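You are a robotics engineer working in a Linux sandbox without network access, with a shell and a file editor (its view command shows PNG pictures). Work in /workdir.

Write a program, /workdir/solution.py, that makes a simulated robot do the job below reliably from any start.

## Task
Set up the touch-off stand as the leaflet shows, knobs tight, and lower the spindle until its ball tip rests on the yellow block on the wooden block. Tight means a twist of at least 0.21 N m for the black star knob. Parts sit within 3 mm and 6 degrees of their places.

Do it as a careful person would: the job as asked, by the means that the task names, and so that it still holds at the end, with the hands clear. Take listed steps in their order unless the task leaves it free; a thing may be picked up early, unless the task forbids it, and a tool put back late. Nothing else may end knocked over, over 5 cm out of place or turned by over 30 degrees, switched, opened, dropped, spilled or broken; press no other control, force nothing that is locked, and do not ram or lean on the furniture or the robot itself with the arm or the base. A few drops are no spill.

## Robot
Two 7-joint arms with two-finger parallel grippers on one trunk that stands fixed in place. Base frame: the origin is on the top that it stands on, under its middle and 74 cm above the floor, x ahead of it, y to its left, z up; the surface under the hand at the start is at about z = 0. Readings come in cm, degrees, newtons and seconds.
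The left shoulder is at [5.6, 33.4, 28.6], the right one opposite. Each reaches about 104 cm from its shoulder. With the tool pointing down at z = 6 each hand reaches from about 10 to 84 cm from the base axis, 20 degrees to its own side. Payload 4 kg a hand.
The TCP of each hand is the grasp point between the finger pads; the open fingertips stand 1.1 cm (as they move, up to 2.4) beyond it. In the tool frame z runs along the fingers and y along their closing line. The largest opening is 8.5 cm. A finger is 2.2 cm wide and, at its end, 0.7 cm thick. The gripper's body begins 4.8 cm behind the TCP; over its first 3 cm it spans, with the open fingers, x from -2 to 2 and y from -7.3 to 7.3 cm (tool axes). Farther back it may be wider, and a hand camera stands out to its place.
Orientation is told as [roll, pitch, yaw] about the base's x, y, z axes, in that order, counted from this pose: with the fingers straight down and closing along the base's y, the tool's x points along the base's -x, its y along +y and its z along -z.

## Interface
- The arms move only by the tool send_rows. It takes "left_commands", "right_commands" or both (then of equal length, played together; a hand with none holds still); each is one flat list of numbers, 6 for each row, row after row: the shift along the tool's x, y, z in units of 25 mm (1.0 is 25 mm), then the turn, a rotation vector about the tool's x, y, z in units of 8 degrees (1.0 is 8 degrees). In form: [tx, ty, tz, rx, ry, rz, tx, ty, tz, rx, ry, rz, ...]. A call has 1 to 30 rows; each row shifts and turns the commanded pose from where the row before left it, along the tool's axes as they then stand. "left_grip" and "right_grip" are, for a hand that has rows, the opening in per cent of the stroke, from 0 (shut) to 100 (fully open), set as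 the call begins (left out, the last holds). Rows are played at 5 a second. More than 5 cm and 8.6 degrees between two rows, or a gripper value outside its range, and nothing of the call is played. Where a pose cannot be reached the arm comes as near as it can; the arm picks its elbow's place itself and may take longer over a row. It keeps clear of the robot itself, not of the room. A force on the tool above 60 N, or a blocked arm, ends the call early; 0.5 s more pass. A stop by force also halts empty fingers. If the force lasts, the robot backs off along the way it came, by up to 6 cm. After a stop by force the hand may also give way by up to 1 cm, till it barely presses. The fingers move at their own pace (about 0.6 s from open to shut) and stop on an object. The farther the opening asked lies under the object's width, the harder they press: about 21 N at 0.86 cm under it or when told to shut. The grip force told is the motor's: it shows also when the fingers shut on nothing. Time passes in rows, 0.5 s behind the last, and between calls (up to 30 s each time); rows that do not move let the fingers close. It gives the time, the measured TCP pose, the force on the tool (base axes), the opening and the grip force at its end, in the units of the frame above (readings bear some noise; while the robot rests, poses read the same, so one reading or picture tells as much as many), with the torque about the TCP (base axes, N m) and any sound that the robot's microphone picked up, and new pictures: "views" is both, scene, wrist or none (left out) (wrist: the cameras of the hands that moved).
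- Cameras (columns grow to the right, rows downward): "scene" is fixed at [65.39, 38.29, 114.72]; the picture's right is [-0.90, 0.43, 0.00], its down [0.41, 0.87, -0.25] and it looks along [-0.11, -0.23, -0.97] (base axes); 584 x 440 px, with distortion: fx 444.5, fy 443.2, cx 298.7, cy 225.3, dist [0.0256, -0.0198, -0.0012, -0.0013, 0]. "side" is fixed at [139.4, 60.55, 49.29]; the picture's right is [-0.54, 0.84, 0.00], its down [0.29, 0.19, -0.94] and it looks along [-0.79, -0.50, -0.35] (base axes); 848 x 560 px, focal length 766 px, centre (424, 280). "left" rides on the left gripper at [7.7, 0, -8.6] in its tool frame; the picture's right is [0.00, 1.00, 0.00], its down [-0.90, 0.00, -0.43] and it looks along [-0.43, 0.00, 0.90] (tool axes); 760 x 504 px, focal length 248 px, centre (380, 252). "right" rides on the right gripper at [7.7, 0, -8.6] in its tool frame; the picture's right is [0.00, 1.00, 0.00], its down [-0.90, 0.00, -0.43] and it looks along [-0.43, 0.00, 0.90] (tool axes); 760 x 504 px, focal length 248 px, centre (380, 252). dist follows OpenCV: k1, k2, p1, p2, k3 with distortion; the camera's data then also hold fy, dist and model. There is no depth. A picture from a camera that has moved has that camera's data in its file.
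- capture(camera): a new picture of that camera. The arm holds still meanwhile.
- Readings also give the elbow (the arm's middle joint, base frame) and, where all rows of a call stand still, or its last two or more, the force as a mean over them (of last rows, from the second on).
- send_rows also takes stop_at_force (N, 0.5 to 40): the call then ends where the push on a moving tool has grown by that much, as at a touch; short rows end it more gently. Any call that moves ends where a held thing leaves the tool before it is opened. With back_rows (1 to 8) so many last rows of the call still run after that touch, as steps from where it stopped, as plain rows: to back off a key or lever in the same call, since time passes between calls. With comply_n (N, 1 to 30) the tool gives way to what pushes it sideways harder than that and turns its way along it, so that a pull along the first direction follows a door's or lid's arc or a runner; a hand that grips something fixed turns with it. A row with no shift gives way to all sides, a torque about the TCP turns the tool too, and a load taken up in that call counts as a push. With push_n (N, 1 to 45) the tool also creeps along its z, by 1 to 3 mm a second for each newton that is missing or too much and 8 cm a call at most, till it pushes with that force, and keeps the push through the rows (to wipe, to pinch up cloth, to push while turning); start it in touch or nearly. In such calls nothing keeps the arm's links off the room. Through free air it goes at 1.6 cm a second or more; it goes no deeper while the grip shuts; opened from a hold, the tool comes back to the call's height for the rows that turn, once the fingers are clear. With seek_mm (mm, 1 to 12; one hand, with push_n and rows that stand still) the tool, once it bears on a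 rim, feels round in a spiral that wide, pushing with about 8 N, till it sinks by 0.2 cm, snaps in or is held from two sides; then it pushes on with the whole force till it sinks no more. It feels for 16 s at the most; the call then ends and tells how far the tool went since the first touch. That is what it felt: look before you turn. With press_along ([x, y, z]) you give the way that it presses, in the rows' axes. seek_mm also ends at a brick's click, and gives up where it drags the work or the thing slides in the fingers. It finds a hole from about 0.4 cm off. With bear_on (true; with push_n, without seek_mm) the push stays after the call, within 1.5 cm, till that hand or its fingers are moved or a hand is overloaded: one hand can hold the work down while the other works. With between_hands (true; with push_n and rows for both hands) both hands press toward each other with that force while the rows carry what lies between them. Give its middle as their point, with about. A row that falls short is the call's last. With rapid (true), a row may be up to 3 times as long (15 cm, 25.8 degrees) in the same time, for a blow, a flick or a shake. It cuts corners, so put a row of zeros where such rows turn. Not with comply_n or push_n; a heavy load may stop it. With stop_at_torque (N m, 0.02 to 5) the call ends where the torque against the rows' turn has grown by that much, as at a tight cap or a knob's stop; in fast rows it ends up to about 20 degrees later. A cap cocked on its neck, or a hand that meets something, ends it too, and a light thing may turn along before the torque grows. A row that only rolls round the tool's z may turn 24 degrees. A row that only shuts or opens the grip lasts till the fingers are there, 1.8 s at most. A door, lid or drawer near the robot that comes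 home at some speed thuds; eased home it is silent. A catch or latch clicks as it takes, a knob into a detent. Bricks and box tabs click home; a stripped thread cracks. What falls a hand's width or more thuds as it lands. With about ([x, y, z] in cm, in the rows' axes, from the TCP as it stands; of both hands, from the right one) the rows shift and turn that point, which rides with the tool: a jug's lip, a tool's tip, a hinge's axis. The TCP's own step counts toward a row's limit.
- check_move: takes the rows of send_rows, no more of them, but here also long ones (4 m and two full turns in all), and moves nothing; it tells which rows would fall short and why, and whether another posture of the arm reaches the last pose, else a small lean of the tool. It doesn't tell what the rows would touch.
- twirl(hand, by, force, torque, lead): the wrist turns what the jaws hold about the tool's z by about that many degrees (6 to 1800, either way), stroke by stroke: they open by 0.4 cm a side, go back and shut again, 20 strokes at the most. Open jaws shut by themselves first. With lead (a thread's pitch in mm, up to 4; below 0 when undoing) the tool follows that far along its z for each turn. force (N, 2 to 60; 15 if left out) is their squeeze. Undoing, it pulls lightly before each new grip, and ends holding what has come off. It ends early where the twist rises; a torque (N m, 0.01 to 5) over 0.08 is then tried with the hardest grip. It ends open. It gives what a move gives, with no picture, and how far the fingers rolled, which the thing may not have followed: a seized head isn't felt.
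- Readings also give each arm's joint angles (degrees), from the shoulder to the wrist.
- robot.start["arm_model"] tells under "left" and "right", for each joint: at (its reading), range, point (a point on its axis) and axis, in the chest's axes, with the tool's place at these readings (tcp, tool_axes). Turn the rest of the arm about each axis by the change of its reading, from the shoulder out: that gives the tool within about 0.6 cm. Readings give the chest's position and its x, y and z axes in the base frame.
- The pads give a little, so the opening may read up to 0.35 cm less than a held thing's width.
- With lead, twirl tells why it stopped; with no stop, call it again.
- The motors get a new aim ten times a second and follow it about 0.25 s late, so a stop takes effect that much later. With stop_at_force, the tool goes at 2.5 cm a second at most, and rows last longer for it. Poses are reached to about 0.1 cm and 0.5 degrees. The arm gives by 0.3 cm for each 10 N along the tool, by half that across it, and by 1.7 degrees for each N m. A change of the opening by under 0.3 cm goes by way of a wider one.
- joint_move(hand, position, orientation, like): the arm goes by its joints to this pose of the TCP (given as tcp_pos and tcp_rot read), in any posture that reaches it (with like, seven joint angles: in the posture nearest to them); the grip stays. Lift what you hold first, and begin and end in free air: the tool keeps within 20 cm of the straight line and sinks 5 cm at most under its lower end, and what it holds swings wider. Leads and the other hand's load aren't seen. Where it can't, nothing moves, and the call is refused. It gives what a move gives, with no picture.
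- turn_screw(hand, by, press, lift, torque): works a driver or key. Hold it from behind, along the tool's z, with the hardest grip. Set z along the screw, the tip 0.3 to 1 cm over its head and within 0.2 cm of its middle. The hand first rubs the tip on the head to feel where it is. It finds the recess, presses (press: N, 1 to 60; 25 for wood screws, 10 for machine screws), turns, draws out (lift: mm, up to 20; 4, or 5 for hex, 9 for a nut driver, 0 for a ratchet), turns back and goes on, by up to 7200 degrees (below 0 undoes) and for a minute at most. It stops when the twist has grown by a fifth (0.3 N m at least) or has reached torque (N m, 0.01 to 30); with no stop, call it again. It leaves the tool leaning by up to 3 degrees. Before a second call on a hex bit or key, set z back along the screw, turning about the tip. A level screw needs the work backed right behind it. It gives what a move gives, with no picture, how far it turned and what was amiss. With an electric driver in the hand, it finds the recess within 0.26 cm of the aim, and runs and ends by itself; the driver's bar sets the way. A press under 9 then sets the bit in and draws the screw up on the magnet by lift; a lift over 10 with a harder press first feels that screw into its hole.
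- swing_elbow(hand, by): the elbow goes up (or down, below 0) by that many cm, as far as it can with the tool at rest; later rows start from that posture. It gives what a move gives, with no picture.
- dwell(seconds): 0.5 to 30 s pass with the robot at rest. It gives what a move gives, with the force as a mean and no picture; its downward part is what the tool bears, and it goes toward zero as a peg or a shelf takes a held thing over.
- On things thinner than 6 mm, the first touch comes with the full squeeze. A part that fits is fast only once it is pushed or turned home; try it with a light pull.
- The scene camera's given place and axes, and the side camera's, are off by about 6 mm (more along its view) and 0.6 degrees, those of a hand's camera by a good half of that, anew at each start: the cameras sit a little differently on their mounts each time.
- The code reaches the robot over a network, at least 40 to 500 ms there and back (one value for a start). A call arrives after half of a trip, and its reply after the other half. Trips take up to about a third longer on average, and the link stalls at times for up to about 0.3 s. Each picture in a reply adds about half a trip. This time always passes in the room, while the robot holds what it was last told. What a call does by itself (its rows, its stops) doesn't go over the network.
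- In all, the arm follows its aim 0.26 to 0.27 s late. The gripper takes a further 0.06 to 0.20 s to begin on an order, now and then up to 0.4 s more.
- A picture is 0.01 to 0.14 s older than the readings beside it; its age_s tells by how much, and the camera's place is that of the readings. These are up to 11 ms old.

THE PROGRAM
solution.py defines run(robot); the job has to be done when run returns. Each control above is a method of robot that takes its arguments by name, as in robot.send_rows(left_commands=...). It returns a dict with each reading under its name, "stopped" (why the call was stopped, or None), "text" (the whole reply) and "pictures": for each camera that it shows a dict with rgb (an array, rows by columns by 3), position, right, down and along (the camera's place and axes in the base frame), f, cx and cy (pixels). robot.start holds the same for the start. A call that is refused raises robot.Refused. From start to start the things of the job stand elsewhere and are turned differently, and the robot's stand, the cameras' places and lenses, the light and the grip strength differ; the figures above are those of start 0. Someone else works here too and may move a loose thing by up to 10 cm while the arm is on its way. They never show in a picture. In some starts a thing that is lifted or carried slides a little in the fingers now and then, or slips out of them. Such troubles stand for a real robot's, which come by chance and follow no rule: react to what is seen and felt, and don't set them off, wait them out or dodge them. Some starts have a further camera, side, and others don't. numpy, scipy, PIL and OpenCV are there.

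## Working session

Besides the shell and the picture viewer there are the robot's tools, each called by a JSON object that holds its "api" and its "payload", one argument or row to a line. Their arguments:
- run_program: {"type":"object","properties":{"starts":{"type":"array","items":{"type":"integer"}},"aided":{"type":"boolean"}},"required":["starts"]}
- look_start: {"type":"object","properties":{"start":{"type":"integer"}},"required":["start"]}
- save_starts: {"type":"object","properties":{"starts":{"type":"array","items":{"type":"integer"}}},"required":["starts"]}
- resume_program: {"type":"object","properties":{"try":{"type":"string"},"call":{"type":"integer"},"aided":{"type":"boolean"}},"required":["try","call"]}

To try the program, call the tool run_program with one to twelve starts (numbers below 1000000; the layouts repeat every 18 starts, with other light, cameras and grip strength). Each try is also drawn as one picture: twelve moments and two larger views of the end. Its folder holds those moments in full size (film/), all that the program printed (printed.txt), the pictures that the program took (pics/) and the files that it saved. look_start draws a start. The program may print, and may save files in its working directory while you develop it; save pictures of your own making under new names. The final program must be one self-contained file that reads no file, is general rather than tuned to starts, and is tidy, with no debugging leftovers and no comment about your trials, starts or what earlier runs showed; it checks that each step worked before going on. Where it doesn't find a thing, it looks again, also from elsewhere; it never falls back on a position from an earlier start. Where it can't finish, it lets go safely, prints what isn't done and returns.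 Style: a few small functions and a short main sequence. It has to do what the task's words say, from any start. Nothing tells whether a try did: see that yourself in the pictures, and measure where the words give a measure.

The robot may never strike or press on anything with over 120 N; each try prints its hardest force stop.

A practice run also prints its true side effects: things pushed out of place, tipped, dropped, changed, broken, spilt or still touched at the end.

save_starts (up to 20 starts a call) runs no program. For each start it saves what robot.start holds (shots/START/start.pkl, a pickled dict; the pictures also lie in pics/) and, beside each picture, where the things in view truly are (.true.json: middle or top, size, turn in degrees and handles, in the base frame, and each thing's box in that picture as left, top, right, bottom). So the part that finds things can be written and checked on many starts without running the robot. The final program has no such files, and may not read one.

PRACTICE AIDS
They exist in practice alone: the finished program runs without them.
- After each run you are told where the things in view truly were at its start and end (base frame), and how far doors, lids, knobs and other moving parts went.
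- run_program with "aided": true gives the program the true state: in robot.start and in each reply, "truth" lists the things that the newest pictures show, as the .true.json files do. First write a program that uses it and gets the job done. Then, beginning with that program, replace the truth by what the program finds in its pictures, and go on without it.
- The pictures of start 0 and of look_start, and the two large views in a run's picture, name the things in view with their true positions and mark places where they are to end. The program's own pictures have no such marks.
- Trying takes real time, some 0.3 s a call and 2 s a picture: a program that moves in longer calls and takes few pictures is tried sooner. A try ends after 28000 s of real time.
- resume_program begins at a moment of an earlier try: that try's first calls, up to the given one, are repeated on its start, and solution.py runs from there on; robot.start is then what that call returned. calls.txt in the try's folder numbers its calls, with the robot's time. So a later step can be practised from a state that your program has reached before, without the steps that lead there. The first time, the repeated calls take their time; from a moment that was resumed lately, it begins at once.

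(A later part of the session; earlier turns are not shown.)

```bash
cd /workdir; cat src/c_view.py src/d_arm.py
```

```text
# ---------------------------------------------------------------- seeing

# The hue, saturation and log brightness (against the table's) between which each colour lies.
COLOURS = {"table": (-175, -125, 0.115, 0.32, -3, 3), "blue": (110, 165, 0.25, 3, -3, 3),
           "yellow": (-100, -63, 0.36, 3, -3, 3), "wood": (-54, -25, 0.3, 0.9, -3, 3), "red": (-18, 8, 0.45, 3, -3, 3),
           "plate": (-22, 10, 0.11, 0.33, -3, 3), "cream": (-88, -58, 0.16, 0.29, -0.5, 3),
           "steel": (-180, 180, 0, 0.09, -3, 3), "black": (-180, 180, 0, 0.1, -4, -0.1),
           "white": (-180, 180, 0, 0.13, 0, 3)}
GREY = np.array([0.17, 0.1, 0], np.float32)  # a neutral tone against the table's green


class View:
    """A picture with its camera. Pixels that show the robot's balls (rows of x, y, z, radius) are left out."""

    def __init__(self, picture, mount, balls):
        self.pose = np.eye(4)
        self.pose[:3] = np.transpose([picture[key] for key in ("right", "down", "along", "position")])
        self.pose = self.pose @ mount
        self.focal = np.array([picture["f"], picture.get("fy", picture["f"])])
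        self.centre = np.array([picture["cx"], picture["cy"]]) - 0.5
        rgb = np.ascontiguousarray(picture["rgb"][..., :3], np.uint8)
        if "dist" in picture:
            lens = np.vstack([np.c_[np.diag(self.focal), self.centre], [0, 0, 1]])
            rgb = cv2.undistort(rgb, lens, np.array(picture["dist"], float))
        self.rgb = cv2.GaussianBlur(rgb.astype(np.float32), (0, 0), 0.6)
        self.clear = cv2.copyMakeBorder(np.ones_like(rgb[4:-4, 4:-4, 0]), 4, 4, 4, 4, cv2.BORDER_CONSTANT)
        ring = outline(1, 1, 1, 0.5)[0]
        for *centre, radius in balls:
            ray = unit(centre - self.pose[:3, 3])
            across = unit(np.cross(ray, self.pose[:3, 0] + 0.01))
            self.cover(self.clear, centre + (radius * 1.1 + 0.1) * ring @ [across, np.cross(ray, across)])
        self.likeness = self.sort_colours()

    def sort_colours(self):
        """For each colour, how much each pixel is like it. The greenest large part of the table is the standard."""
        red, green, blue = np.moveaxis(np.log(self.rgb + 4), 2, 0)
        tone = np.dstack([red - green, blue - green, green])
        at = self.pixels(grid(range(6, 90, 2), range(-42, 42, 2), [0]))
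        sample = tone[at][self.clear[at] > 0]
        if len(sample) < 60:
            sample = np.array([[-0.14, -0.15, 4.75]], np.float32)
        greenness = sample[:, :2].sum(1)
        tone -= np.median(sample[abs(greenness - np.quantile(greenness, 0.25, method="lower")) < 0.07], 0) + GREY
        u, v, light = np.moveaxis(tone, 2, 0)
        hue, strength = np.degrees(np.arctan2(v, u)), np.hypot(u, v)
        return {colour: np.clip(1 - abs(hue - hue.clip(h0, h1)) * strength / 3.5 - abs(light - light.clip(l0, l1)) / 0.35
                                - abs(strength - strength.clip(s0, s1)) / (0.05 + s0 / 4), 0, 1)
                for colour, (h0, h1, s0, s1, l0, l1) in COLOURS.items()}

    def cover(self, mask, points):
        """Blank the outline of these points in a mask."""
        points = points[apply(inv(self.pose), points)[:, 2] > 1]
        if len(points) > 2:
            cv2.fillConvexPoly(mask, cv2.convexHull(self.project(points).round().astype(np.int32)), 0)

    def project(self, points, mount=np.eye(4)):
        seen = apply(inv(self.pose @ mount), points)
        at = seen[..., :2] / np.maximum(seen[..., 2:], 0.5) * self.focal + self.centre
        return np.where(seen[..., 2:] > 0.5, at, -99)

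    def pixels(self, points):
        """Row and column of each point; those outside the picture fall on its blanked border."""
        at = np.clip(self.project(points) + 0.5, 0, np.array(self.clear.shape[::-1]) - 1).astype(int)
        return at[..., 1], at[..., 0]

    def match(self, shape, pose, mount, reach):
        """Edge points of the shape, the nearest strong edge within reach (cm) across each, and that direction."""
        edges = shape.edges((inv(pose) @ self.pose @ mount)[:3, 3])
        at = self.project(apply(pose, edges[:, :3]), mount)
        across = unit(self.project(apply(pose, edges[:, :3] + 0.02 * edges[:, 3:]), mount) - at)[:, ::-1] * [1, -1]
        reach = max(1.6, reach * self.focal[0] / norm(pose[:3, 3] - self.pose[:3, 3]))
        steps = np.arange(-reach - 1, reach + 1.01, 1 / 3)
        line = (at[:, None] + across[:, None] * steps[:, None]).astype(np.float32)
        shown = cv2.remap(self.clear, line, None, cv2.INTER_NEAREST).all(1)
        colours = cv2.remap(self.rgb, line, None, cv2.INTER_CUBIC)
        slope = norm(colours[:, 4:] - colours[:, :-4], axis=2)
        before, here, after = slope[:, :-2], slope[:, 1:-1], slope[:, 2:]
        merit = here * (here > before) * (here >= after) * (here > 5) * np.exp(-(steps[3:-3] / reach) ** 2)
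        offset = steps[3:-3] + (before - after) / np.minimum(6 * (before - 2 * here + after), -1e-6)
        offset = offset[np.arange(len(at)), merit.argmax(1)]
        good = shown & (merit.max(1) > 0)
        return edges[good, :3], (at + across * offset[:, None])[good], across[good], reach, shown.sum()


class Pattern:
    """Scores poses of a shape, from -1 to 1, by the colours that a view shows on and around it."""

    def __init__(self, shape, view, mask):
        self.shape, self.view, self.mask = shape, view, mask
        self.least = 0.35 if shape is LEAFLET else 0.75  # the share that has to show for a full score
        colours, like = sorted(set(shape.colours[shape.painted])), view.likeness
        self.labels = np.array(colours + ["around"])
        ground = np.max([like[colour] for colour in ("table", "plate", "blue") if colour not in colours], 0)
        around = ground - np.max([like[colour] for colour in colours], 0)
        self.evidence = np.array([like[colour] - ground for colour in colours] + [around]) * mask

    def scores(self, poses, count=240):
        """Scores for rows of poses; each row is taken to show the side that its first pose shows."""
        points, colours = self.shape.cast((inv(poses[:, 0]) @ self.view.pose)[:, :3, 3], count)
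        member = colours[..., None] == self.labels
        weight = (member / np.sqrt(member.sum(1, keepdims=True) + 8)).sum(2)
        weight = np.stack([weight * ~member[..., -1], weight * member[..., -1]], -1)
        weight /= weight.sum(1, keepdims=True) + 1e-9
        at = self.view.pixels(apply(poses, points[:, None]))
        seen, shown = self.evidence[(member.argmax(2)[:, None], *at)] @ weight, self.mask[at] @ weight
        return seen / np.maximum(shown, self.least) @ [0.6, 0.4]

    def settle(self, pose, slack, axes=np.eye(4)):
        """The score and the best pose within about slack along and about the axes."""
        for scale in (1, 0.5, 0.25, 0.12):
            steps = np.vstack([np.zeros(6), RANDOM.normal(size=(300, 6)) * slack * scale])
            scores = self.scores(self.shape.moved(pose, axes, steps)[None], 600)[0]
            pose = self.shape.moved(pose, axes, steps[np.argsort(-scores)[:5]].mean(0))
        return scores.max(), pose

    def spots(self, colour, low, high, count):
        """The places that show most of the colour, on the level from corner low to corner high."""
        xs, ys = (np.arange(low[k], high[k], 0.5) for k in (0, 1))
        spots = grid(xs, ys, [low[2]])
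        shown = np.maximum(self.evidence[(list(self.labels).index(colour), *self.view.pixels(spots))], 0)
        blur = float(np.sort(self.shape.high - self.shape.low)[1]) / 1.5
        shown = cv2.GaussianBlur(shown.reshape(len(xs), len(ys)), (0, 0), blur, borderType=cv2.BORDER_CONSTANT).ravel()
        for _ in range(count):
            if shown.max() > 0.06:
                yield spots[shown.argmax(), :2]
                shown[norm(spots - spots[shown.argmax()], axis=1) < self.shape.radius + 1] = 0

    def search(self, rests, spots, level):
        """Scores and poses of the ways to lie on a level that suit each of the spots best."""
        ways = (turn("z", range(0, 360, 15))[:, None] @ rests).reshape(-1, 4, 4)
        reach = self.shape.radius / 2
        offsets = np.vstack([[0, 0], grid(*[np.linspace(-reach, reach, 8)] * 2)])
        for spot in spots:
            poses = shift(*(spot + offsets).T, level) @ ways[:, None]
            scores = self.scores(poses).reshape(-1, len(rests), len(offsets))
            for k in np.flatnonzero(scores.max((0, 2)) > max(0.2, scores.max() - 0.15)):
                yaw, at = np.unravel_index(scores[:, k].argmax(), scores[:, k].shape)
                yield self.settle(poses[yaw * len(rests) + k, at], np.array([reach / 4] * 2 + [0, 0, 0, 7]))


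def fit(shape, pose, views, slack, axes=np.eye(4), mount_slack=(0,) * 6, reach=0.3):
    """Fit a pose, and perhaps the camera's mount, to the edges in the views.

    slack says how far the shape may shift along and turn about the axes. Returns the pose, the change of the mount
    and the share of the edges that were met."""
    slack, x = np.r_[slack, mount_slack], np.zeros(12)
    free = np.flatnonzero(slack)

    def placed(x):
        return shape.moved(pose, axes, x[:6] * slack[:6]), motion(x[6:] * slack[6:])

    def misses(x):
        body, mount = placed(x)
        return np.concatenate([((view.project(apply(body, points), mount) - at) * across).sum(1)
                               for view, (points, at, across, _, _) in zip(views, matches)])

    for reach in np.geomspace(reach, 0.08, 7):
        matches = [view.match(shape, *placed(x), reach) for view in views]
        width = np.concatenate([np.full(len(match[0]), match[3] / 3) for match in matches])
        for _ in range(3):
            miss = misses(x)
            rate = np.transpose([(misses(x + 1e-4 * np.eye(12)[k]) - miss) / 1e-4 for k in free])
            weight = 0.05 / (width ** 2 + miss ** 2)
            x[free] -= np.linalg.solve(rate.T * weight @ rate + np.eye(len(free)), rate.T @ (weight * miss) + x[free])
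    return *placed(x), (abs(misses(x)) < 0.8).sum() / (sum(match[4] for match in matches) + 10)


# ---------------------------------------------------------------- the arms

UPPER_ARM, FOREARM, HAND = 42.08, 31.44, 30.95
LIMITS = np.array([168, 120, 168, 142, 168, 113, 168])
SWIVELS = np.array([0, -20, 20, -45, 45])
DOWN = turn("y", 180)  # the tool with its fingers straight down
STROKE = 8.5
LINK_BALLS = np.array([(0, 0, -back, 6, 1.5) for back in np.linspace(0, 28, 5)])
ARM_SHAPES = [Shape(slab("any", -28.6, 0, 5.5)), Shape(slab("any", -UPPER_ARM - 6, 6, 7)),
              Shape(slab("any", -FOREARM, 6, 7)), Shape(slab("any", -HAND, -16, 6.5), slab("any", -16, 2.5, 9))]


def fingertip(width):
    """How far the fingertips stand beyond the TCP at this opening."""
    return np.sqrt(5.75 ** 2 - (3.7 - (STROKE - width) / 2) ** 2) - 3.3


def hand_balls(width, opening):
    """Balls (x, y, z, radius, margin) that fill the hand, with its fingers anywhere from the opening to the width."""
    y, z = opening / 2, fingertip(width)
    half = [(x, y + 0.35, z - back, 0.35, 0.1) for x in (-0.8, 0, 0.8) for back in (0.3, 1.1)]
    half += [(x, y + 0.65, z - back, 0.65, 0.1) for x in (-0.5, 0.5) for back in (2, 3.1)]
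    half += [(x, *at, 1.2, 0.3) for x in (-0.7, 0.7) for at in np.linspace((y + 1.7, z - 4.9), (5.5, -9.2), 4)]
    half += [(0, 2, -6.8, 2, 0.3), (0, 2, -9, 2.1, 0.3), (5.5, 2.3, -14.5, 2.4, 0.6)]
    middle = [(0, 0, -6.8, 2, 0.3), (-3.7, 0, -9, 1.9, 0.4), (-3.7, 0, -11, 1.9, 0.4), (8.2, 0, -9.6, 1.8, 0.5),
              (5.5, 0, -11.5, 1.6, 0.5), (0, 0, -12.5, 4.1, 0.5), (0, 0, -16, 4.1, 0.5), (0, 0, -20, 4.8, 1),
              (0, 0, -25, 5.5, 1), (0, 0, -HAND, 6, 1)]
    return np.vstack([half, np.multiply(half, [1, -1, 1, 1, 1]), middle])


def carried(poses, balls):
    """The balls as they lie at each of the poses."""
    centres = apply(poses, balls[:, :3])
    return np.concatenate([centres, np.broadcast_to(balls[:, 3:], centres.shape[:-1] + (2,))], -1)


def swing(pose):
    """The angles about z, y and z of a rotation; of the two answers, both, the second with a negative middle angle."""
    sign = np.reshape(BOTH[::-1], (2,) + (1,) * (pose.ndim - 2))
    return np.degrees(np.stack([np.arctan2(sign * pose[..., 1, 2], sign * pose[..., 0, 2]),
                                sign * np.arccos(np.clip(pose[..., 2, 2], -1, 1)),
                                np.arctan2(sign * pose[..., 2, 1], -sign * pose[..., 2, 0])], -1))


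@dataclass
class Grip:
    pose: np.ndarray  # of the tool, in the part's frame
    width: float
    opening: float  # of the fingers as they come and go

    def balls(self):
        return hand_balls(self.width, self.opening)


class Arm:
    """One arm: its model, its latest readings and the calls that move it."""

    def __init__(self, robot, side):
        self.robot, self.side, self.reply = robot, side, robot.start
        self.shoulder = np.array([6, 33 if side == "left" else -33, 28.57])
        self.signs = np.array([-1, 1, 1, 1, 1, 1, 1] if side == "left" else [1, 1, -1, 1, -1, 1, -1])
        self.mount = None  # how the hand's camera sits, once that is measured
        self.part = self.grip = None  # what it holds, and how

    def read(self, name):
        return np.array(self.reply[f"{self.side}_{name}"], float)

    @property
    def pose(self):
        roll, pitch, yaw = self.read("tcp_rot")
        return shift(*self.read("tcp_pos")) @ turn("z", yaw) @ turn("y", pitch) @ turn("x", roll) @ DOWN

    @property
    def joints(self):
        return self.read("joint angles") * self.signs

    @property
    def opening(self):
        return float(np.clip(self.read("grip_width"), 0, STROKE))

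    def chain(self, joints):
        """The poses of elbow, wrist and tool for postures."""
        a, b, c, d, e, f, g = np.moveaxis(joints, -1, 0)
        elbow = shift(*self.shoulder) @ turn("z", a) @ turn("y", b) @ turn("z", c) @ shift(z=UPPER_ARM)
        wrist = elbow @ turn("y", d) @ shift(z=FOREARM)
        return elbow, wrist, wrist @ turn("z", e) @ turn("y", f) @ turn("z", g + 180) @ shift(z=HAND)

    def links(self, joints):
        """The balls of upper arm and forearm for postures."""
        return np.concatenate([carried(end, LINK_BALLS) for end in self.chain(joints)[:2]], -2)

    def solids(self, joints):
        return list(zip(ARM_SHAPES, (shift(*self.shoulder), *self.chain(joints))))

    def parked(self):
        """A posture high up and close to the arm's base."""
        return np.array([-12 * np.sign(self.shoulder[1]), -7, 0, 81, 0, 106, np.clip(self.joints[6], -150, 150)])

    def postures(self, poses):
        """For each tool pose and each swivel of the elbow the joint angles, or NaN where out of reach."""
        wrist = (poses[..., :3, 3] - HAND * poses[..., :3, 2] - self.shoulder)[..., None, :]
        span = norm(wrist, axis=-1)
        bend = tilt((span ** 2 - UPPER_ARM ** 2 - FOREARM ** 2) / (2 * UPPER_ARM * FOREARM))
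        lift = tilt((span ** 2 + UPPER_ARM ** 2 - FOREARM ** 2) / (2 * UPPER_ARM * span))
        upper = (turn("z", np.degrees(np.arctan2(wrist[..., 1], wrist[..., 0]))) @ turn("y", tilt(wrist[..., 2] / span))
                 @ turn("z", SWIVELS) @ turn("y", -lift))
        first = swing(upper)
        last = swing(np.swapaxes(upper @ turn("y", bend), -1, -2) @ (poses @ turn("z", 180))[..., None, :, :])
        first, last = np.where(abs(first[0, ..., 2:]) < 90, *first), np.where(abs(last[0, ..., :1]) < 90, *last)
        joints = np.concatenate([first, np.broadcast_to(bend[..., None], first.shape[:-1] + (1,)), last], -1)
        return np.where((abs(joints) < LIMITS).all(-1, keepdims=True) & (bend[..., None] > 14), joints, np.nan)

    def balls(self):
        """The balls of the whole arm as it stands."""
        column = [(*self.shoulder[:2], z, 6, 0) for z in np.arange(3, 42, 5)]
        hand = carried(self.pose, hand_balls(self.opening, self.opening))
        return np.vstack([column, self.links(self.joints), hand])

    def call(self, control, **arguments):
        """Use a control. Returns whether it was stopped."""
        self.reply = getattr(self.robot, control)(**arguments)
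        if self.part and ("left the tool" in (self.reply["stopped"] or "") or self.opening < 1):
            part, self.part = self.part, None
            part.pose = None
            raise Trouble(f"the {part.name} left the fingers")
        if self.part:
            self.part.pose = self.pose @ inv(self.grip.pose)
        return bool(self.reply["stopped"])

    def rows(self, rows, **options):
        flat = np.ravel(np.divide(rows, [2.5, 2.5, 2.5, 8, 8, 8])).tolist()
        return self.call("send_rows", **{f"{self.side}_commands": flat}, **options)

    def fingers(self, opening):
        self.rows(np.zeros((1, 6)), **{f"{self.side}_grip": min(100.0, float(opening) / STROKE * 100)})

    def slide(self, goal, pace=2.0, **options):
        """Go straight to a pose, by so many cm a row. Returns whether the hand was stopped on its way."""
        step = step_of(inv(self.pose) @ goal)
        count = int(np.clip(max(norm(step[:3]) / pace, norm(step[3:]) / 4) + 1, 2, 30))
        poses = motion(np.linspace(0, 1, count + 1)[:, None] * step)
        if self.rows(step_of(inv(poses[:-1]) @ poses[1:]), **options):
            return True
        if norm(self.pose[:3, 3] - goal[:3, 3]) > 1:
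            raise Trouble(f"the {self.side} arm fell short")
        return False

    def swing_to(self, joints):
        tool = self.chain(joints)[2]
        with warnings.catch_warnings(action="ignore"):
            angles = Rotation.from_matrix((tool @ DOWN)[:3, :3]).as_euler("xyz", degrees=True)
        if self.call("joint_move", hand=self.side, position=tool[:3, 3].tolist(), orientation=angles.tolist(),
                     like=(joints * self.signs).tolist()):
            raise Trouble(f"the {self.side} arm met something on its way")
```

```bash
cd /workdir; cat src/e_room.py src/f_plan.py
```

```text
# ---------------------------------------------------------------- the room: what is where

FLAT = np.array([0.3, 0.3, 0, 0, 0, 3])  # slack of a thing that lies on a level
ASKEW = np.array([0.5, 0.5, 0.5, 8, 8, 8])  # and of one that may lean on something
LIKELY, SURE = 0.5, 0.66  # merits of a sighting
MERIT = itemgetter(0)


class Room:
    """The robot and all that is known about the things around it."""

    def __init__(self, robot):
        self.robot, self.arms = robot, [Arm(robot, "left"), Arm(robot, "right")]
        self.stand = Thing("stand", STAND, "plate", resting(STAND, UPRIGHT))
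        self.leaflet = Thing("leaflet", LEAFLET, "white", (shift(z=13.47) @ turn("x", 60))[None])
        self.parts = parts_in_order()
        self.table = np.array([[-12, -75, 0.0], [112, 75, 0]])  # two corners
        self.wall = []

    def solids(self, *without):
        things = [thing for thing in (self.stand, self.leaflet, *self.parts) if thing.pose is not None]
        holder = [(HOLDER, self.stand.pose @ shift(21.55, -3.55))] if self.stand in things else []
        return [(thing.shape, thing.pose) for thing in things if thing not in without] + holder + POLE

    def loose(self, *without):
        return [part for part in self.parts if part.pose is not None and not part.seated and part not in without]

    def other(self, arm):
        return self.arms[arm is self.arms[0]]

    def obstacles(self, arm, *without):
        """What an arm has to keep clear of while the other one is parked."""
        other = self.other(arm)
        return self.solids(arm.part, *without) + arm.solids(arm.joints)[:1] + other.solids(other.parked())

    def clearance(self, balls, solids, limit=3.0):
        """The gap of each ball, less its margin, to the table, the wall and the solids."""
        centres, size = balls[..., :3].astype(np.float32), balls[..., 3] + balls[..., 4]
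        gap = np.minimum(centres[..., 2] - size, limit)
        for shape, pose in solids + self.wall:
            local = apply(inv(pose).astype(np.float32), centres)
            near = (abs(local - shape.middle) < (shape.high - shape.middle) + (size + gap)[..., None].clip(0)).all(-1)
            gap[near] = np.minimum(gap[near], shape.distance(local[near]) - size[near])
        return gap

    def view(self, camera, picture=None):
        picture = picture or self.robot.capture(camera=camera)["pictures"][camera]
        mounts = [arm.mount for arm in self.arms if arm.side == camera and arm.mount is not None]
        return View(picture, (mounts or [np.eye(4)])[0], np.vstack([arm.balls() for arm in self.arms])[:, :4])

    def mask(self, view, thing, level):
        """The pixels over the table that show neither the robot nor another known thing that rises above the level."""
        beyond = np.ones_like(view.clear)
        view.cover(beyond, grid(*np.linspace(*self.table, 30).T[:2], [0]))
        mask = view.clear * (1 - beyond)
        for shape, pose in self.solids(thing):
            for hull in shape.hulls:
                points = apply(pose, hull)
                if points[:, 2].max() > level + 0.002:
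                    view.cover(mask, points)
        return mask

    def levels(self, thing):
        """Opposite corners of each level that the thing could lie on."""
        levels = [self.table]
        for base in [self.stand] + [part for part in self.parts if part.seated and part.shape in (WOOD, BRIDGE)]:
            if thing.holds:
                top = apply(base.pose, base.shape.hulls[1 if base.shape is WOOD else 0])
                levels.append(np.array([[*top[:, :2].min(0), top[:, 2].max()], top.max(0)]))
        return levels


def refine(pattern, pose, slack, axes=np.eye(4)):
    """Fit a pose to the edges in the pattern's view. Returns its merit, by edges and colours, and the pose."""
    pose, _, share = fit(pattern.shape, pose, [pattern.view], slack, axes)
    return (share + pattern.scores(pose[None, None], 900)[0, 0]) / 2, pose


def sightings(room, thing, view):
    """Merit and pose of the likeliest sightings of a thing in a view."""
    for low, high in room.levels(thing):
        pattern = Pattern(thing.shape, view, room.mask(view, thing, low[2]))
        raised = [0, 0, thing.middle(thing.rests[0])[2] * (thing is not room.stand)]
        spots = pattern.spots(thing.colour, low + raised, high, 1 if low[2] else 3)
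        found = [(score - thing.doubt(pose), pose) for score, pose in pattern.search(thing.rests, spots, low[2])]
        for score, pose in sorted(found, key=MERIT)[-2:]:
            if score > 0.3:
                merit, pose = refine(pattern, pose, FLAT)
                yield merit - thing.doubt(pose), pose


def find(room, thing, views):
    """Search the views for a thing whose place is not known."""
    best = LIKELY
    for view in views:
        for merit, pose in sightings(room, thing, view):
            if merit > best:
                best, thing.pose = merit, pose
        if best > SURE:
            return


def recognise(room, part, view, thorough):
    """Merit and pose of a part about where it should be in a close view, and how much of that place shows."""
    points = apply(part.pose, part.shape.points)
    level = max(low[2] for low, _ in room.levels(part) if low[2] < max(0, points[:, 2].min()) + 0.6)
    pattern = Pattern(part.shape, view, room.mask(view, part, level))
    shown = pattern.mask[view.pixels(points)].mean()
    found = [refine(pattern, part.pose, FLAT) if shown > 0.3 else (0, part.pose)]
    if shown > 0.3 and (thorough or found[0][0] < SURE):
        starts = sorted(pattern.search(part.rests, [part.middle()[:2]], level), key=MERIT)[-3:]
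        found += [refine(pattern, pose, FLAT) for _, pose in starts]
    merit, pose = max(found, key=lambda each: each[0] - part.doubt(each[1]))
    if thorough and shown > 0.3 and merit < SURE + 0.1:
        better, askew = refine(pattern, pattern.settle(pose, ASKEW)[1], ASKEW)
        if better > merit + 0.08 and apply(askew, part.shape.points)[:, 2].min() > level - 0.25:
            merit, pose = better, askew
    return merit, pose, shown


def study(room, part, view):
    """Bring up to date what is known of a part and its neighbours. Returns whether it was about where it should be."""
    place, merit = part.middle(), 0
    for each in [other for other in room.loose(part) if norm(other.middle() - place) < 22] + [part]:
        merit, pose, shown = recognise(room, each, view, each is part)
        if merit > LIKELY or shown > 0.85 or each is part:
            each.pose = pose if merit > LIKELY else None
    pattern = Pattern(LEAFLET, view, room.mask(view, room.leaflet, 0))
    room.leaflet.pose = max((SURE, room.leaflet.pose), refine(pattern, room.leaflet.pose, FLAT), key=MERIT)[1]
    find_parts(room, [view])
    if part.pose is None:
        part.missed.append(place)
    return merit > LIKELY


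def find_parts(room, views):
    """Search for all parts whose places are not known, the least mistakable first."""
    for part in sorted(room.parts, key=lambda part: part.shape in (YELLOW, KNOB)):
        if part.pose is None:
            find(room, part, views)


def find_leaflet(room, views):
    """The leaflet stands somewhere behind the stand; all views vote on where."""
    places = np.vstack([[0, 28], grid(range(-22, 23, 2), range(16, 43, 2))])
    poses = room.stand.pose @ shift(*places.T) @ turn("z", range(-40, 41, 5))[:, None] @ room.leaflet.rests
    patterns = [Pattern(LEAFLET, view, room.mask(view, room.leaflet, 0)) for view in views]
    votes = np.mean([pattern.scores(poses, 500) for pattern in patterns], 0)
    best = poses.reshape(-1, 4, 4)[votes.argmax()]
    merit, pose = max((refine(pattern, pattern.settle(best, FLAT * 2)[1], FLAT) for pattern in patterns), key=MERIT)
    room.leaflet.pose = pose if merit > LIKELY else None


def measure_table(room, views):
    """Find the table's edges by its colour. The wall stands along the edge behind the stand."""
    def corners(views):
        spots = grid(range(-14, 125), range(-80, 80), [0])
        green = np.any([(view.likeness["table"] * view.clear)[view.pixels(spots)] > 0.7 for view in views], 0)
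        green = cv2.morphologyEx(green.reshape(139, 160).astype(np.uint8), cv2.MORPH_OPEN, np.ones((5, 5)))
        return np.quantile(np.vstack([spots[green.ravel() > 0], [0, 0, 0]]), [0.003, 0.997], axis=0)

    room.table, behind = corners(views), np.round(room.stand.pose[:3, 1])
    edge = max((corners(views[:2]) @ behind).max(), (room.table @ behind).max() - 3)
    facing = turn("z", np.degrees(np.arctan2(behind[1], behind[0])))
    room.wall = [(Shape(slab("any", 0, 200, 10, 200, 1)), facing @ shift(edge + 10.5))]


# ---------------------------------------------------------------- planning

HOVER = 8  # how far over its work the hand stops to look
PADS = ((0, 1.2, 0), (0, 0.85, 0.15), (0, 0.5, 0.5), (-0.6, 0.5, 1.5), (0.6, 0.5, 1.5))  # contact across, up a pad; cost


@dataclass
class Targets:
    """Poses that a part may be set down in, each with a cost."""
    part: Thing
    poses: np.ndarray
    costs: np.ndarray
    lean: float = 70
    rise: float = HOVER


def slant(up, lean):
    """The cost of a tool's attitude, from the upward parts of its axes."""
    angle = tilt(-up[..., 2])
    return np.where(angle <= lean, (angle / 35) ** 2 + (up[..., 1] / 0.25) ** 2, np.inf)


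def crowding(gaps):
    """The cost of the gaps that balls leave on their way (steps, cases, balls)."""
    gaps = gaps.min(0)
    return np.where(gaps.min(1) > 0, 0.05 * np.exp(-gaps.clip(0) / 0.7).sum(1), np.inf)


def assess(room, arm, poses, balls, solids, rise):
    """For tool poses that are approached from straight above: their costs, and the postures at the height of rise."""
    column = shift(z=np.linspace(0, rise, 5))[:, None] @ poses
    joints = arm.postures(column[[0, -1]])
    costs = np.where(np.isnan(joints).any((0, 3)), np.inf, abs(SWIVELS) / 40)
    live = np.isfinite(costs).any(1)
    costs[live] += crowding(room.clearance(carried(column[:, live], balls), solids))[:, None]
    live = np.isfinite(costs)
    low, high = joints[:, live]
    slack = np.c_[LIMITS - abs(low), low[:, 3] - 14, abs(low[:, 5])]
    costs[live] += (crowding(room.clearance(arm.links(joints[:, live]), solids) / 4) + np.exp(-slack / 8).sum(1)
                    + abs(high - arm.joints).max(1) / 200)
    return costs.min(1), joints[1, np.arange(len(poses)), costs.argmin(1)]


def cheapest(room, arm, targets, grips, costs, balls):
    """Try pairs of a target and a grip, the likeliest first. Returns cost, target's and grip's index and posture."""
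    guess = targets.costs[:, None] + costs + slant(np.einsum("ti,gij->tgj", targets.poses[:, 2], grips)[..., :3], targets.lean)
    order, stride = np.argsort(guess, None)[:np.isfinite(guess).sum()], 1.0
    solids = room.obstacles(arm, targets.part)
    while len(order):
        t, g = np.unravel_index(order[:int(400 * stride):int(stride)], guess.shape)
        extra, joints = assess(room, arm, targets.poses[t] @ grips[g], balls, solids, targets.rise)
        best = (guess[t, g] + extra).argmin()
        if np.isfinite(extra[best]):
            return guess[t[best], g[best]] + extra[best], t[best], g[best], joints[best]
        order, stride = order[int(400 * stride):], stride * 1.4
    return np.inf, None, None, None


def seat(room, arm, part, spare=0):
    poses = room.stand.pose @ shift(z=part.fall) @ part.seat @ part.alike()
    return Targets(part, poses, np.zeros(len(poses)), part.lean + spare, HOVER + part.entry / 2)


def free_places(room, arm, part):
    """Ways to lay a part on a clear spot, in easy reach of an arm that can seat it, as handily turned as may be."""
    goal = (room.stand.pose @ part.seat)[:2, 3]
    base = min((arm, room.other(arm)), key=lambda arm: not 28 < norm(arm.shoulder[:2] - goal) < 70).shoulder[:2]
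    spots = grid(*[np.arange(low + 9, high - 9, 3) for low, high in room.table.T[:2]], [2])
    solids = room.solids(part) + [each.solids(each.joints)[0] for each in room.arms]
    space = np.min([shape.distance(apply(inv(pose), spots)) for shape, pose in solids], 0) - part.shape.radius
    costs = (((norm(spots[:, :2] - base, axis=1) - 48) / 12) ** 2 + (10 - space).clip(0) / 3 + 99 * (space < 3)
             + norm(spots - part.middle(), axis=1) / 40 + 9 * sum(norm(spots - spot, axis=1) < 6 for spot in part.missed))
    chosen = []
    for index in np.argsort(costs)[:150]:
        if space[index] > 3 and len(chosen) < 6 and all(norm(spots[index] - spots[k]) > 9 for k in chosen):
            chosen.append(index)
    at, yaw, rest, alike = grid(chosen, range(0, 360, 30), range(len(part.rests)), range(part.symmetry)).astype(int).T
    poses = shift(*spots[at, :2].T) @ turn("z", yaw) @ part.rests[rest] @ part.alike()[alike]
    return Targets(part, poses, costs[at] + 12 * rest)


def choose_grip(room, part, aim, spare):
    """The best way to take a part so that it can go to one of the targets of aim: arm, grip and posture, or None."""
    best = np.inf, None
    for arm, (frame, width) in itertools.product(room.arms, part.holds):
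        flip, angle, pad = grid((0, 180), np.arange(0, 360, 7.5), range(len(PADS))).T
        across, depth, costs = np.array(PADS)[pad.astype(int)].T
        grips = frame @ turn("z", flip) @ turn("y", angle) @ shift(across, 0, depth - fingertip(width))
        grip = Grip(None, width, min(STROKE, width + spare))
        poses = part.pose @ part.alike()[:, None] @ grips
        picks, joints = slant(poses[..., 2, :3], 70), np.zeros(poses.shape[:2] + (7,))
        targets = aim(room, arm, part)
        usable = tilt(-targets.poses[:, 2] @ grips[:, :, 2].T).min(0, initial=180) <= targets.lean
        picks[(picks > 8) | ~usable] = np.inf
        live = np.isfinite(picks)
        extra, joints[live] = assess(room, arm, poses[live], grip.balls(), room.obstacles(arm), HOVER)
        picks[live] += extra
        costs = costs + picks.min(0) + norm(frame[:3, 3] - part.shape.middle) / 4 + 1.5 * (arm.mount is None)
        cost, _, g, _ = cheapest(room, arm, targets, grips, costs, grip.balls())
        if cost < best[0]:
            way = picks[:, g].argmin()
            best = cost, (arm, replace(grip, pose=part.alike()[way] @ grips[g]), joints[way, g])
    return best[1]


def passable(arm, gap_of, start, end):
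    """Whether the arm can swing straight from one posture to another."""
    joints = np.linspace(start, end, int(abs(end - start).max() / 1.5) + 3)
    path, gaps = arm.chain(joints)[2][:, :3, 3], gap_of(joints)
    run = np.r_[0, np.cumsum(norm(np.diff(path, axis=0), axis=1))] / 4
    along = unit(path[-1] - path[0])
    aside = path - path[0] - ((path - path[0]) @ along).clip(0, norm(path[-1] - path[0]))[:, None] * along
    return ((gaps > np.minimum(np.minimum(gaps[0] + run, gaps[-1] + run[-1] - run), 2) - 0.3).all()
            and norm(aside, axis=1).max() < 18 and path[:, 2].min() > min(path[0, 2], path[-1, 2]) - 4)


def route(room, arm, goal, barred):
    """Postures that lead the arm and its load to the goal, well clear of all things and by no barred swing."""
    balls, other = hand_balls(arm.opening, arm.opening), room.other(arm)
    if arm.part:
        balls = np.vstack([balls, carried(inv(arm.grip.pose), arm.part.shape.balls())])
    solids = room.solids(arm.part) + arm.solids(arm.joints)[:1] + other.solids(other.joints)

    def gap_of(joints):
        every = np.concatenate([carried(arm.chain(joints)[2], balls), arm.links(joints) - [0, 0, 0, 0, 1]], 1)
        return np.minimum(room.clearance(every, solids).min(1), every[:, :len(balls), 2].min(1) - 5)

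    ends = np.array([arm.joints, goal])
    raised = arm.postures(shift(z=np.array([5, 10, 16, 24]))[:, None] @ arm.chain(ends)[2]).reshape(-1, 7)
    between = ends[0] + RANDOM.random((300, 1)) * (ends[1] - ends[0]) - RANDOM.random((300, 1)) * [0, 35, 0, 0, 0, 0, 0]
    nodes = np.vstack([raised, between + RANDOM.normal(0, 22, (300, 7)) * RANDOM.random((300, 1))])
    nodes = nodes[(abs(nodes) < LIMITS).all(1) & (nodes[:, 3] > 14)]
    nodes = np.vstack([ends, nodes[gap_of(nodes) > 2][:150]])
    change = abs(nodes[:, None] - nodes)
    times, cleared = change.max(2) + change.sum(2) / 10 + 30, set()
    for start, end in barred:
        times[np.ix_(abs(nodes - start).max(1) < 5, abs(nodes - end).max(1) < 5)] = np.inf
    for _ in range(500):
        came_from, way = dijkstra(times, indices=0, return_predecessors=True)[1], [1]
        while way[0] > 0:
            way.insert(0, came_from[way[0]])
        if way[0] < 0:
            break
        for hop in set(itertools.pairwise(way)) - cleared:
            if not passable(arm, gap_of, *nodes[list(hop)]):
                times[hop] = np.inf
                break
            cleared.add(hop)
        else:
            return nodes[way[1:]]
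    return []
```

```bash
cd /workdir; cat tmp/dev.py; echo ------; cat tmp/t14.py; echo ------; cat tmp/t15.py; echo -----; cat lib1.py; cat solution.py
```

```text
import pickle,json,glob,sys,time
for f in sorted(glob.glob('/workdir/src/[a-z]_*.py')): exec(compile(open(f).read(),f,'exec'))
np.set_printoptions(precision=2,suppress=True,linewidth=170)
SHAPES={'wood':WOOD,'yellow':YELLOW,'bridge':BRIDGE,'bushing':BUSHING,'knob':KNOB,'spindle':SPINDLE,'leaflet':LEAFLET}
def key(t):
    for k in SHAPES:
        if k in t['name']: return k
def true_pose(t):
    k=key(t); sh=SHAPES[k]
    if k=='leaflet': return shift(*t['centre'][:2])@turn('z',t['yaw'])@shift(y=-2.18,z=13.47)@turn('x',60)
    if k=='spindle': return shift(*t['centre'])@turn('z',t['yaw']-90)@turn('y',t['tilt'])@shift(z=-6.4)
    return shift(*t['centre'])@turn('z',t['yaw'])@turn('x',t['tilt'])@shift(z=-t['size'][2]/2)
def truth(i):
    d={}
    for f in glob.glob(f'/workdir/shots/{i}/pics/*.true.json'):
        for t in json.load(open(f))['things']: d[(t['name'],tuple(t['centre']))]=t
    return [d[k] for k in sorted(d)]
def start(i): return pickle.load(open(f'/workdir/shots/{i}/start.pkl','rb'))
STARTS=list(range(36))+[44,62]
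def draw(im,v,sh,T,col=(0,255,0),k=1):
    E=sh.edges((inv(T)@v.pose)[:3,3])
    for p in v.project(apply(T,E[:,:3])): cv2.circle(im,tuple(((p+.5)*k).astype(int)),0 if k<3 else 1,col,-1)

STANDS={0:(50,9.6,180),17:(40,9.5,180),3:(60,-9.53,0),5:(50,-9.55,0),9:(25.4,5,-90),11:(25.4,-14.6,-90),13:(25.4,10,-90),14:(25.5,-4.8,-90)}
for a,bs in {0:(1,2,7,10,12),3:(4,6,8,16),9:(15,)}.items():
    for b in bs: STANDS[b]=STANDS[a]
def stand_pose(i):
    x,y,a=STANDS[i%18]; return shift(x,y)@turn('z',a)
class Still:
    def __init__(s,i): s.start=start(i)

def table_of(i):
    x,y,a=STANDS[i%18]
    return np.array([[-7,y-70,0],[78,y+70,0.]]) if a==-90 else np.array([[-12,-42.5,0],[120,42.5,0.]])
def true_room(robot,i):
    room=Room(robot); room.stand.pose=stand_pose(i); room.table=table_of(i); T=truth(i); k=0
    for p in room.parts+[room.leaflet]:
        tt=[t for t in T if SHAPES[key(t)] is p.shape]; t=tt[k if p.shape is KNOB else 0]; k+=p.shape is KNOB
        p.pose=true_pose(t)
    behind=np.round(room.stand.pose[:3,1])
    room.wall=[(Shape(slab("any",0,200,10,200,1)),turn('z',np.degrees(np.arctan2(behind[1],behind[0])))@shift((room.table@behind).max()+10.5))]
    return room
------
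exec(open('/workdir/tmp/dev.py').read())
log=pickle.load(open('runs/003_start3/log.pkl','rb'))
room=Room(Still(3)); arm=room.arms[1]; room.table=np.array([[-9,-42,0],[120,42,0.]])
def V(l): 
    for a in room.arms: a.reply=l[3]
    return room.view(l[1],l[2])
views=[V(l) for l in log if l[0]=='stand']
t0=time.time()
for sel in ([0,1,2,3],[0,1,2],[0,2],[1,3],[0,1]):
  for off in ((0,0,0),(.7,-.5,1.)):
    vs=[views[k] for k in sel]
    pose=stand_pose(3)@shift(*off[:2])@turn('z',off[2])
    pose=Pattern(STAND,vs[0],vs[0].clear).settle(pose,FLAT*2)[1]
    pose,mount,share=fit(STAND,pose,vs,FLAT*2,mount_slack=[.3]*3+[.5]*3,reach=.8)
    print(sel,step_of(pose),step_of(mount),round(share,2),round(time.time()-t0,1))
pose,arm.mount,share=fit(STAND,stand_pose(3),views,FLAT*2,mount_slack=[.3]*3+[.5]*3,reach=.8); room.stand.pose=pose
T=truth(3)
def reset():
    k=0
    for p in room.parts+[room.leaflet]:
        tt=[t for t in T if SHAPES[key(t)] is p.shape]
        p.pose=true_pose(tt[k if p.shape is KNOB else 0]); k+=p.shape is KNOB
for l in log:
    if l[1]!='right' or l[0]=='stand': continue
    reset(); v=V(l)
    for p in room.parts+[room.leaflet]:
        if norm(p.middle()-v.pose[:3,3])>(30 if p.holds else 50): continue
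        true=p.pose; p.pose=shift(.7,-.5)@true@turn('z',4*(p.shape is not SPINDLE)); t0=time.time()
        r=recognise(room,p,v,bool(p.holds)); p.pose=true
        if r is None: print(l[0],p.name,'hidden'); continue
        line=f"{l[0]:8s}{p.name:14s} dist {norm(p.middle()-v.pose[:3,3]):.0f} merit {r[0]:.2f} d {p.middle(r[1])-p.middle()} tilt {tilt(r[1][:3,2]@true[:3,2]):.1f} {time.time()-t0:.1f}s"
        if p.holds:
            pat=Pattern(p.shape,v,room.mask(v,p,0))
            line+=' others '+' '.join(f"{refine(pat,q,FLAT)[0]:.2f}" for k in range(1,len(p.rests)) for s,q in pat.search(p.rests[k:k+1],[p.middle()[:2]],0))
        print(line)
------
exec(open('/workdir/tmp/dev.py').read())
for i in map(int,sys.argv[1:]):
    room=true_room(Still(i),i)
    for p in room.parts:
        t0=time.time()
        for aim,spare in itertools.product((seat,free_places),(1.8,.9)):
            plan=choose_grip(room,p,aim,spare)
            if plan: break
        if plan:
            arm,g,q=plan; T=p.pose@g.pose
            print(i,p.name.ljust(13),aim.__name__[:4],spare,arm.side.ljust(5),'tilt %.0f roll %.0f'%(tilt(-T[2,2]),90-tilt(T[2,1])),'tip',apply(g.pose,np.array([[0,0,fingertip(g.width)]]))[0].round(1),q.round().astype(int),'%.1fs'%(time.time()-t0),flush=True)
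        else: print(i,p.name,'NONE','%.1fs'%(time.time()-t0))
        p.pose=room.stand.pose@p.seat; p.seated=True
-----
import time,pickle
exec(open('/workdir/src/a_geom.py').read())
from lib0 import iks,rpy_of,R_of
DOWN=np.diag([-1.,1,-1,1])
def ext(w): return 1.1+np.sqrt(5.75**2-(3.7-(8.5-w)/2)**2)-4.4
class H:
    def __init__(s,robot,h,log): s.r,s.h,s.s,s.log=robot,h,robot.start,log; s.cmd=s.pose(); s.t0=time.time()
    def pose(s):
        T=shift(*s.s[s.h+'_tcp_pos']); T[:3,:3]=R_of(s.s[s.h+'_tcp_rot']); return T
    def rep(s,tag):
        e=step_of(inv(s.cmd)@s.pose()); h=s.h
        print(f"{tag:10s} t{s.s['clock']:.0f}/{time.time()-s.t0:.0f} p{s.s[h+'_tcp_pos']} e{e.round(2).tolist()} q{np.round(s.s[h+'_joint angles']).astype(int).tolist()} F{s.s[h+'_contact_force']} M{s.s[h+'_moment']} w{s.s[h+'_grip_width']}/{s.s[h+'_gripper_force']}",s.s['stopped'] or '',[l for l in s.s['text'].split('\n') if ':' not in l or 'sound' in l or 'heard' in l] or '')
    def go(s,T,tag='',w=None,step=4.,ang=8.,rest=0,**kw):
        st=step_of(inv(s.cmd)@T); n=max(1,int(np.ceil(max(norm(st[:3])/step,norm(st[3:])/ang))))
        P=[s.cmd@motion(st*i/n) for i in range(n+1)]
        rows=[step_of(inv(a)@b)/[2.5,2.5,2.5,8,8,8] for a,b in zip(P,P[1:])]+[np.zeros(6)]*rest
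        if w is not None: kw[s.h+'_grip']=w/8.5*100
        s.cmd=T
        for i in range(0,len(rows),30):
            s.s=s.r.send_rows(**{s.h+'_commands':np.ravel(rows[i:i+30]).tolist()},**kw)
            if s.s['stopped']: break
        if tag or s.s['stopped']: s.rep(tag)
        if s.s['stopped']: s.cmd=s.pose()
        elif norm(step_of(inv(s.cmd)@s.pose())[:3])>.8: s.rep('SHORT'); raise SystemExit
    def jgo(s,T,tag=''):
        q0=np.array(s.s[s.h+'_joint angles']); q=min(iks(s.h,T[:3,3],T[:3,:3]),key=lambda x:x[0]*400+abs(x[1]-q0)@[1,1,1,1,1,1,.3]+2000*(x[1][1]<0 and abs(x[1][0])>100)+300*(abs(x[1][4])>100))[1]
        s.s=s.r.joint_move(hand=s.h,position=T[:3,3].tolist(),orientation=rpy_of(T[:3,:3]).tolist(),like=q.tolist()); s.cmd=T; s.rep(tag)
    def snap(s,tag,c=None):
        r=s.r.capture(camera=c or s.h); s.log.append((tag,c or s.h,r['pictures'][c or s.h],{k:v for k,v in s.s.items() if k!='pictures'},r.get('truth')))
        pickle.dump(s.log,open('log.pkl','wb')); return r.get('truth')
import sys; sys.path.insert(0,'/workdir')
from lib1 import *
def run(robot):
    log=[]
    h=H(robot,'right',log); S=shift(59.97,-9.53)
    h.cmd=shift(59.97,-9.53,20)@turn('z',180)@DOWN
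    def up(T,z): T=T.copy(); T[2,3]=z; return T
    def show(tag,key):
        print('   ',[(t['centre'],t['yaw'],t['tilt']) for t in h.snap(tag) if key in t['name']])
    def pick(G,w,key,z=20):
        h.jgo(up(G,z)); h.go(shift(z=3)@G,w=min(8.5,w+2)); h.go(G,'at '+key,step=1,stop_at_force=10)
        h.go(G,'shut',w=0); h.go(up(G,z),'lift',rest=2); show('lift '+key,key)
    def probe(seat,g,key,hov,offs,seek=True):
        for dx,dy,a in offs:
            P=S@shift(dx,dy)@seat@turn('z',a)@g
            h.go(shift(z=hov+1)@P,step=2); h.go(shift(z=hov)@P,step=.3)
            P0=S@seat@g
            print('OFF',key,dx,dy,a,'hover d',(h.pose()[:3,3]-P0[:3,3]).round(2))
            h.go(shift(z=-.4)@P,step=.25,stop_at_force=5); d=(h.pose()[:3,3]-P0[:3,3]); print('    d',d.round(2))
            if d[2]>.3 and seek:
                h.s=robot.send_rows(right_commands=[0]*6*3,push_n=8,seek_mm=4); h.cmd=h.pose(); h.rep('seek'); print('    SEEK d',(h.pose()[:3,3]-P0[:3,3]).round(2)); print(h.s['text'].split('\n')[-2:])
            show('probe',key)
            if (dx,dy,a)!=offs[-1]: h.go(shift(z=hov+1-(h.cmd[2,3]-P0[2,3]))@h.cmd,step=1)
    def release(w,key,z=22): h.go(h.cmd,'open',w=min(8.5,w+1.5)); h.go(up(h.cmd,z)); show('done '+key,key)
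    g=shift(0,0,.8+ext(4))@turn('z',180)@DOWN
    probe(shift(z=5),g,'yellow',1,[(0,0,0),(.12,0,0),(-.22,0,0),(0,.12,0),(0,-.22,0),(0,0,3),(.2,.2,1.5),(0,0,0)]); release(4,'yellow')
    g=shift(0,0,.25+ext(5.4))@turn('z',180)@DOWN
    pick(shift(29.3,-8.9)@turn('z',98)@g,5.4,'bridge',22); h.jgo(up(S@g,22))
    probe(shift(z=11.7),g,'bridge',3,[(0,0,0),(.15,0,0),(0,.2,0),(0,0,1.2),(-.4,0,0),(0,0,0)]); release(5.4,'bridge')
    g=shift(0,0,1.8+ext(5.1))@turn('z',180)@DOWN
    pick(shift(58.6,-24.1)@g,5.1,'bushing',22); h.jgo(up(S@g,22))
    probe(shift(z=11.6),g,'bushing',2,[(0,0,0),(.15,0,0),(0,.25,0),(0,0,0)]); release(5.1,'bushing')
    g=shift(0,0,1.1+ext(3))@turn('z',180)@DOWN
    pick(shift(65,1.15)@turn('z',-3)@g,3,'knob',22); h.jgo(up(S@shift(-8.8)@g,22))
    probe(shift(-8.8,0,14.1),g,'knob',.8,[(0,0,0),(.1,0,0),(0,.2,0),(-.3,0,0),(0.15,0.1,0)],False)
    h.s=robot.twirl(hand='right',by=360,lead=1.25,torque=.3,force=20); print(h.s['text'].split('\n')[-3:]); h.rep('twirl'); h.cmd=h.pose(); show('twirl','knob')
    h.go(up(h.cmd,24),w=5)
    X=shift(68.48,-19.24,1.83)@turn('z',-4)@turn('y',90)@shift(z=-6.4)
    c=apply(X,np.array([[0,0,9.0]]))[0]
    G=shift(c[0],c[1],2.6)@turn('z',-4)@DOWN
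    pick(G,3.7,'spindle',16)
    g=inv(X)@G
    P=[S@shift(z=7.4)@turn('z',a)@g for a in range(0,360,10)]
    P=max(P,key=lambda T:T[:3,2]@[.17,.98,0])
    h.go(shift(-10,-3,10)@h.cmd); h.go(up(P,32),'turned'); show('turned','spindle')
    h.go(shift(z=7.5)@P,'over',step=1); show('over','spindle')
    h.go(shift(z=5)@P,'in',step=.5,stop_at_force=8); show('in','spindle')
    h.go(shift(z=-.6)@P,'down',step=.4,stop_at_force=6); print('    d',(h.pose()[:3,3]-P[:3,3]).round(2)); show('down','spindle')
    h.go(h.cmd,'open',w=5.5); h.go(h.cmd@shift(z=-8)); show('done','spindle'); h.go(up(h.cmd,30))
```

View /workdir/start0/pics/000_side.png

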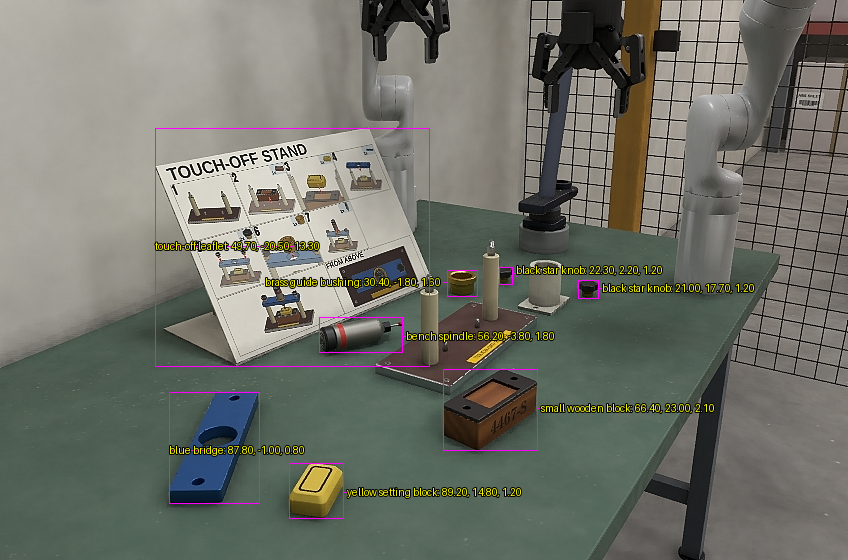

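```bash
cd /workdir; ls runs/003_start3 runs/003_start3/pics; ls shots/3 shots/3/pics; cat shots/3/pics/*scene.true.json | head -c 3000; cat runs/007_start3/calls.txt | head -30
```

```text
runs/003_start3:
calls.txt
film
film.png
log.pkl
pics
printed.txt
solution.py

runs/003_start3/pics:
000_left.json
000_left.png
000_right.json
000_right.png
000_scene.json
000_scene.png
000_side.json
000_side.png
009_right.json
009_right.png
011_right.json
011_right.png
014_right.json
014_right.png
017_right.json
017_right.png
020_right.json
020_right.png
022_right.json
022_right.png
025_right.json
025_right.png
028_right.json
028_right.png
031_right.json
031_right.png
033_right.json
033_right.png
036_right.json
036_right.png
038_right.json
038_right.png
041_right.json
041_right.png
043_right.json
043_right.png
046_right.json
046_right.png
048_right.json
048_right.png
051_right.json
051_right.png
053_right.json
053_right.png
056_right.json
056_right.png
058_right.json
058_right.png
061_right.json
061_right.png
063_right.json
063_right.png
065_right.json
065_right.png
068_right.json
068_right.png
070_right.json
070_right.png
073_right.json
073_right.png
076_right.json
076_right.png
078_right.json
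078_right.png
shots/3:
pics
start.pkl

shots/3/pics:
000_left.json
000_left.png
000_left.true.json
000_right.json
000_right.png
000_right.true.json
000_scene.json
000_scene.png
000_scene.true.json
000_side.json
000_side.png
000_side.true.json
{"time_s": 0.0, "things": [{"name": "small wooden block", "centre": [53.7, -32.7, 2.1], "size": [12.0, 5.4, 4.1], "yaw": -176.0, "tilt": 0, "foot_top_z": [0.0, 4.1], "box": [208, 281, 265, 340]}, {"name": "yellow setting block", "centre": [54.2, 1.3, 1.2], "size": [6.0, 4.0, 2.4], "yaw": -14.0, "tilt": 0, "foot_top_z": [0.0, 2.4], "box": [336, 204, 363, 233]}, {"name": "blue bridge", "centre": [29.3, -8.9, 0.8], "size": [20.6, 5.4, 1.6], "yaw": 98.0, "tilt": 0, "foot_top_z": [0.0, 1.6], "box": [212, 143, 284, 212]}, {"name": "brass guide bushing", "centre": [58.6, -24.1, 1.6], "size": [5.1, 5.1, 3.1], "yaw": -4.0, "tilt": 0, "foot_top_z": [0.0, 3.1], "box": [270, 288, 293, 313]}, {"name": "bench spindle", "centre": [68.5, -19.2, 1.8], "size": [3.7, 3.7, 12.8], "yaw": 86.0, "tilt": 90, "foot_top_z": [-0.1, 3.7], "box": [309, 296, 355, 348]}, {"name": "black star knob", "centre": [96.4, 0.3, 1.2], "size": [3.2, 3.0, 2.4], "yaw": -19.0, "tilt": 0, "foot_top_z": [0.0, 2.4], "box": [482, 346, 499, 363]}, {"name": "black star knob", "centre": [65.0, 1.2, 1.2], "size": [3.2, 3.0, 2.4], "yaw": -3.0, "tilt": 0, "foot_top_z": [0.0, 2.4], "box": [376, 242, 390, 256]}, {"name": "touch-off leaflet", "centre": [58.9, 16.6, 13.3], "size": [42.0, 19.3, 26.5], "yaw": 2.0, "tilt": 0, "foot_top_z": [0.0, 26.5], "box": [318, 57, 542, 278]}]}1 2.1 s joint_move
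2 7.8 s joint_move
3 12.5 s joint_move
4 13.9 s send_rows
5 15.7 s send_rows
6 17.4 s send_rows
7 19.3 s send_rows
8 19.4 s capture
9 21.7 s joint_move
10 23.5 s send_rows
11 24.7 s send_rows
12 24.8 s capture
13 27.6 s send_rows
14 28.8 s send_rows
15 31.0 s send_rows
16 31.1 s capture
17 34.0 s joint_move
18 35.7 s send_rows
19 37.6 s send_rows
20 39.3 s send_rows
21 41.3 s send_rows
22 41.4 s capture
23 43.8 s joint_move
24 45.4 s send_rows
25 46.9 s send_rows
26 48.8 s send_rows
27 48.9 s capture
28 49.9 s send_rows
29 51.3 s send_rows
30 53.2 s send_rows
```

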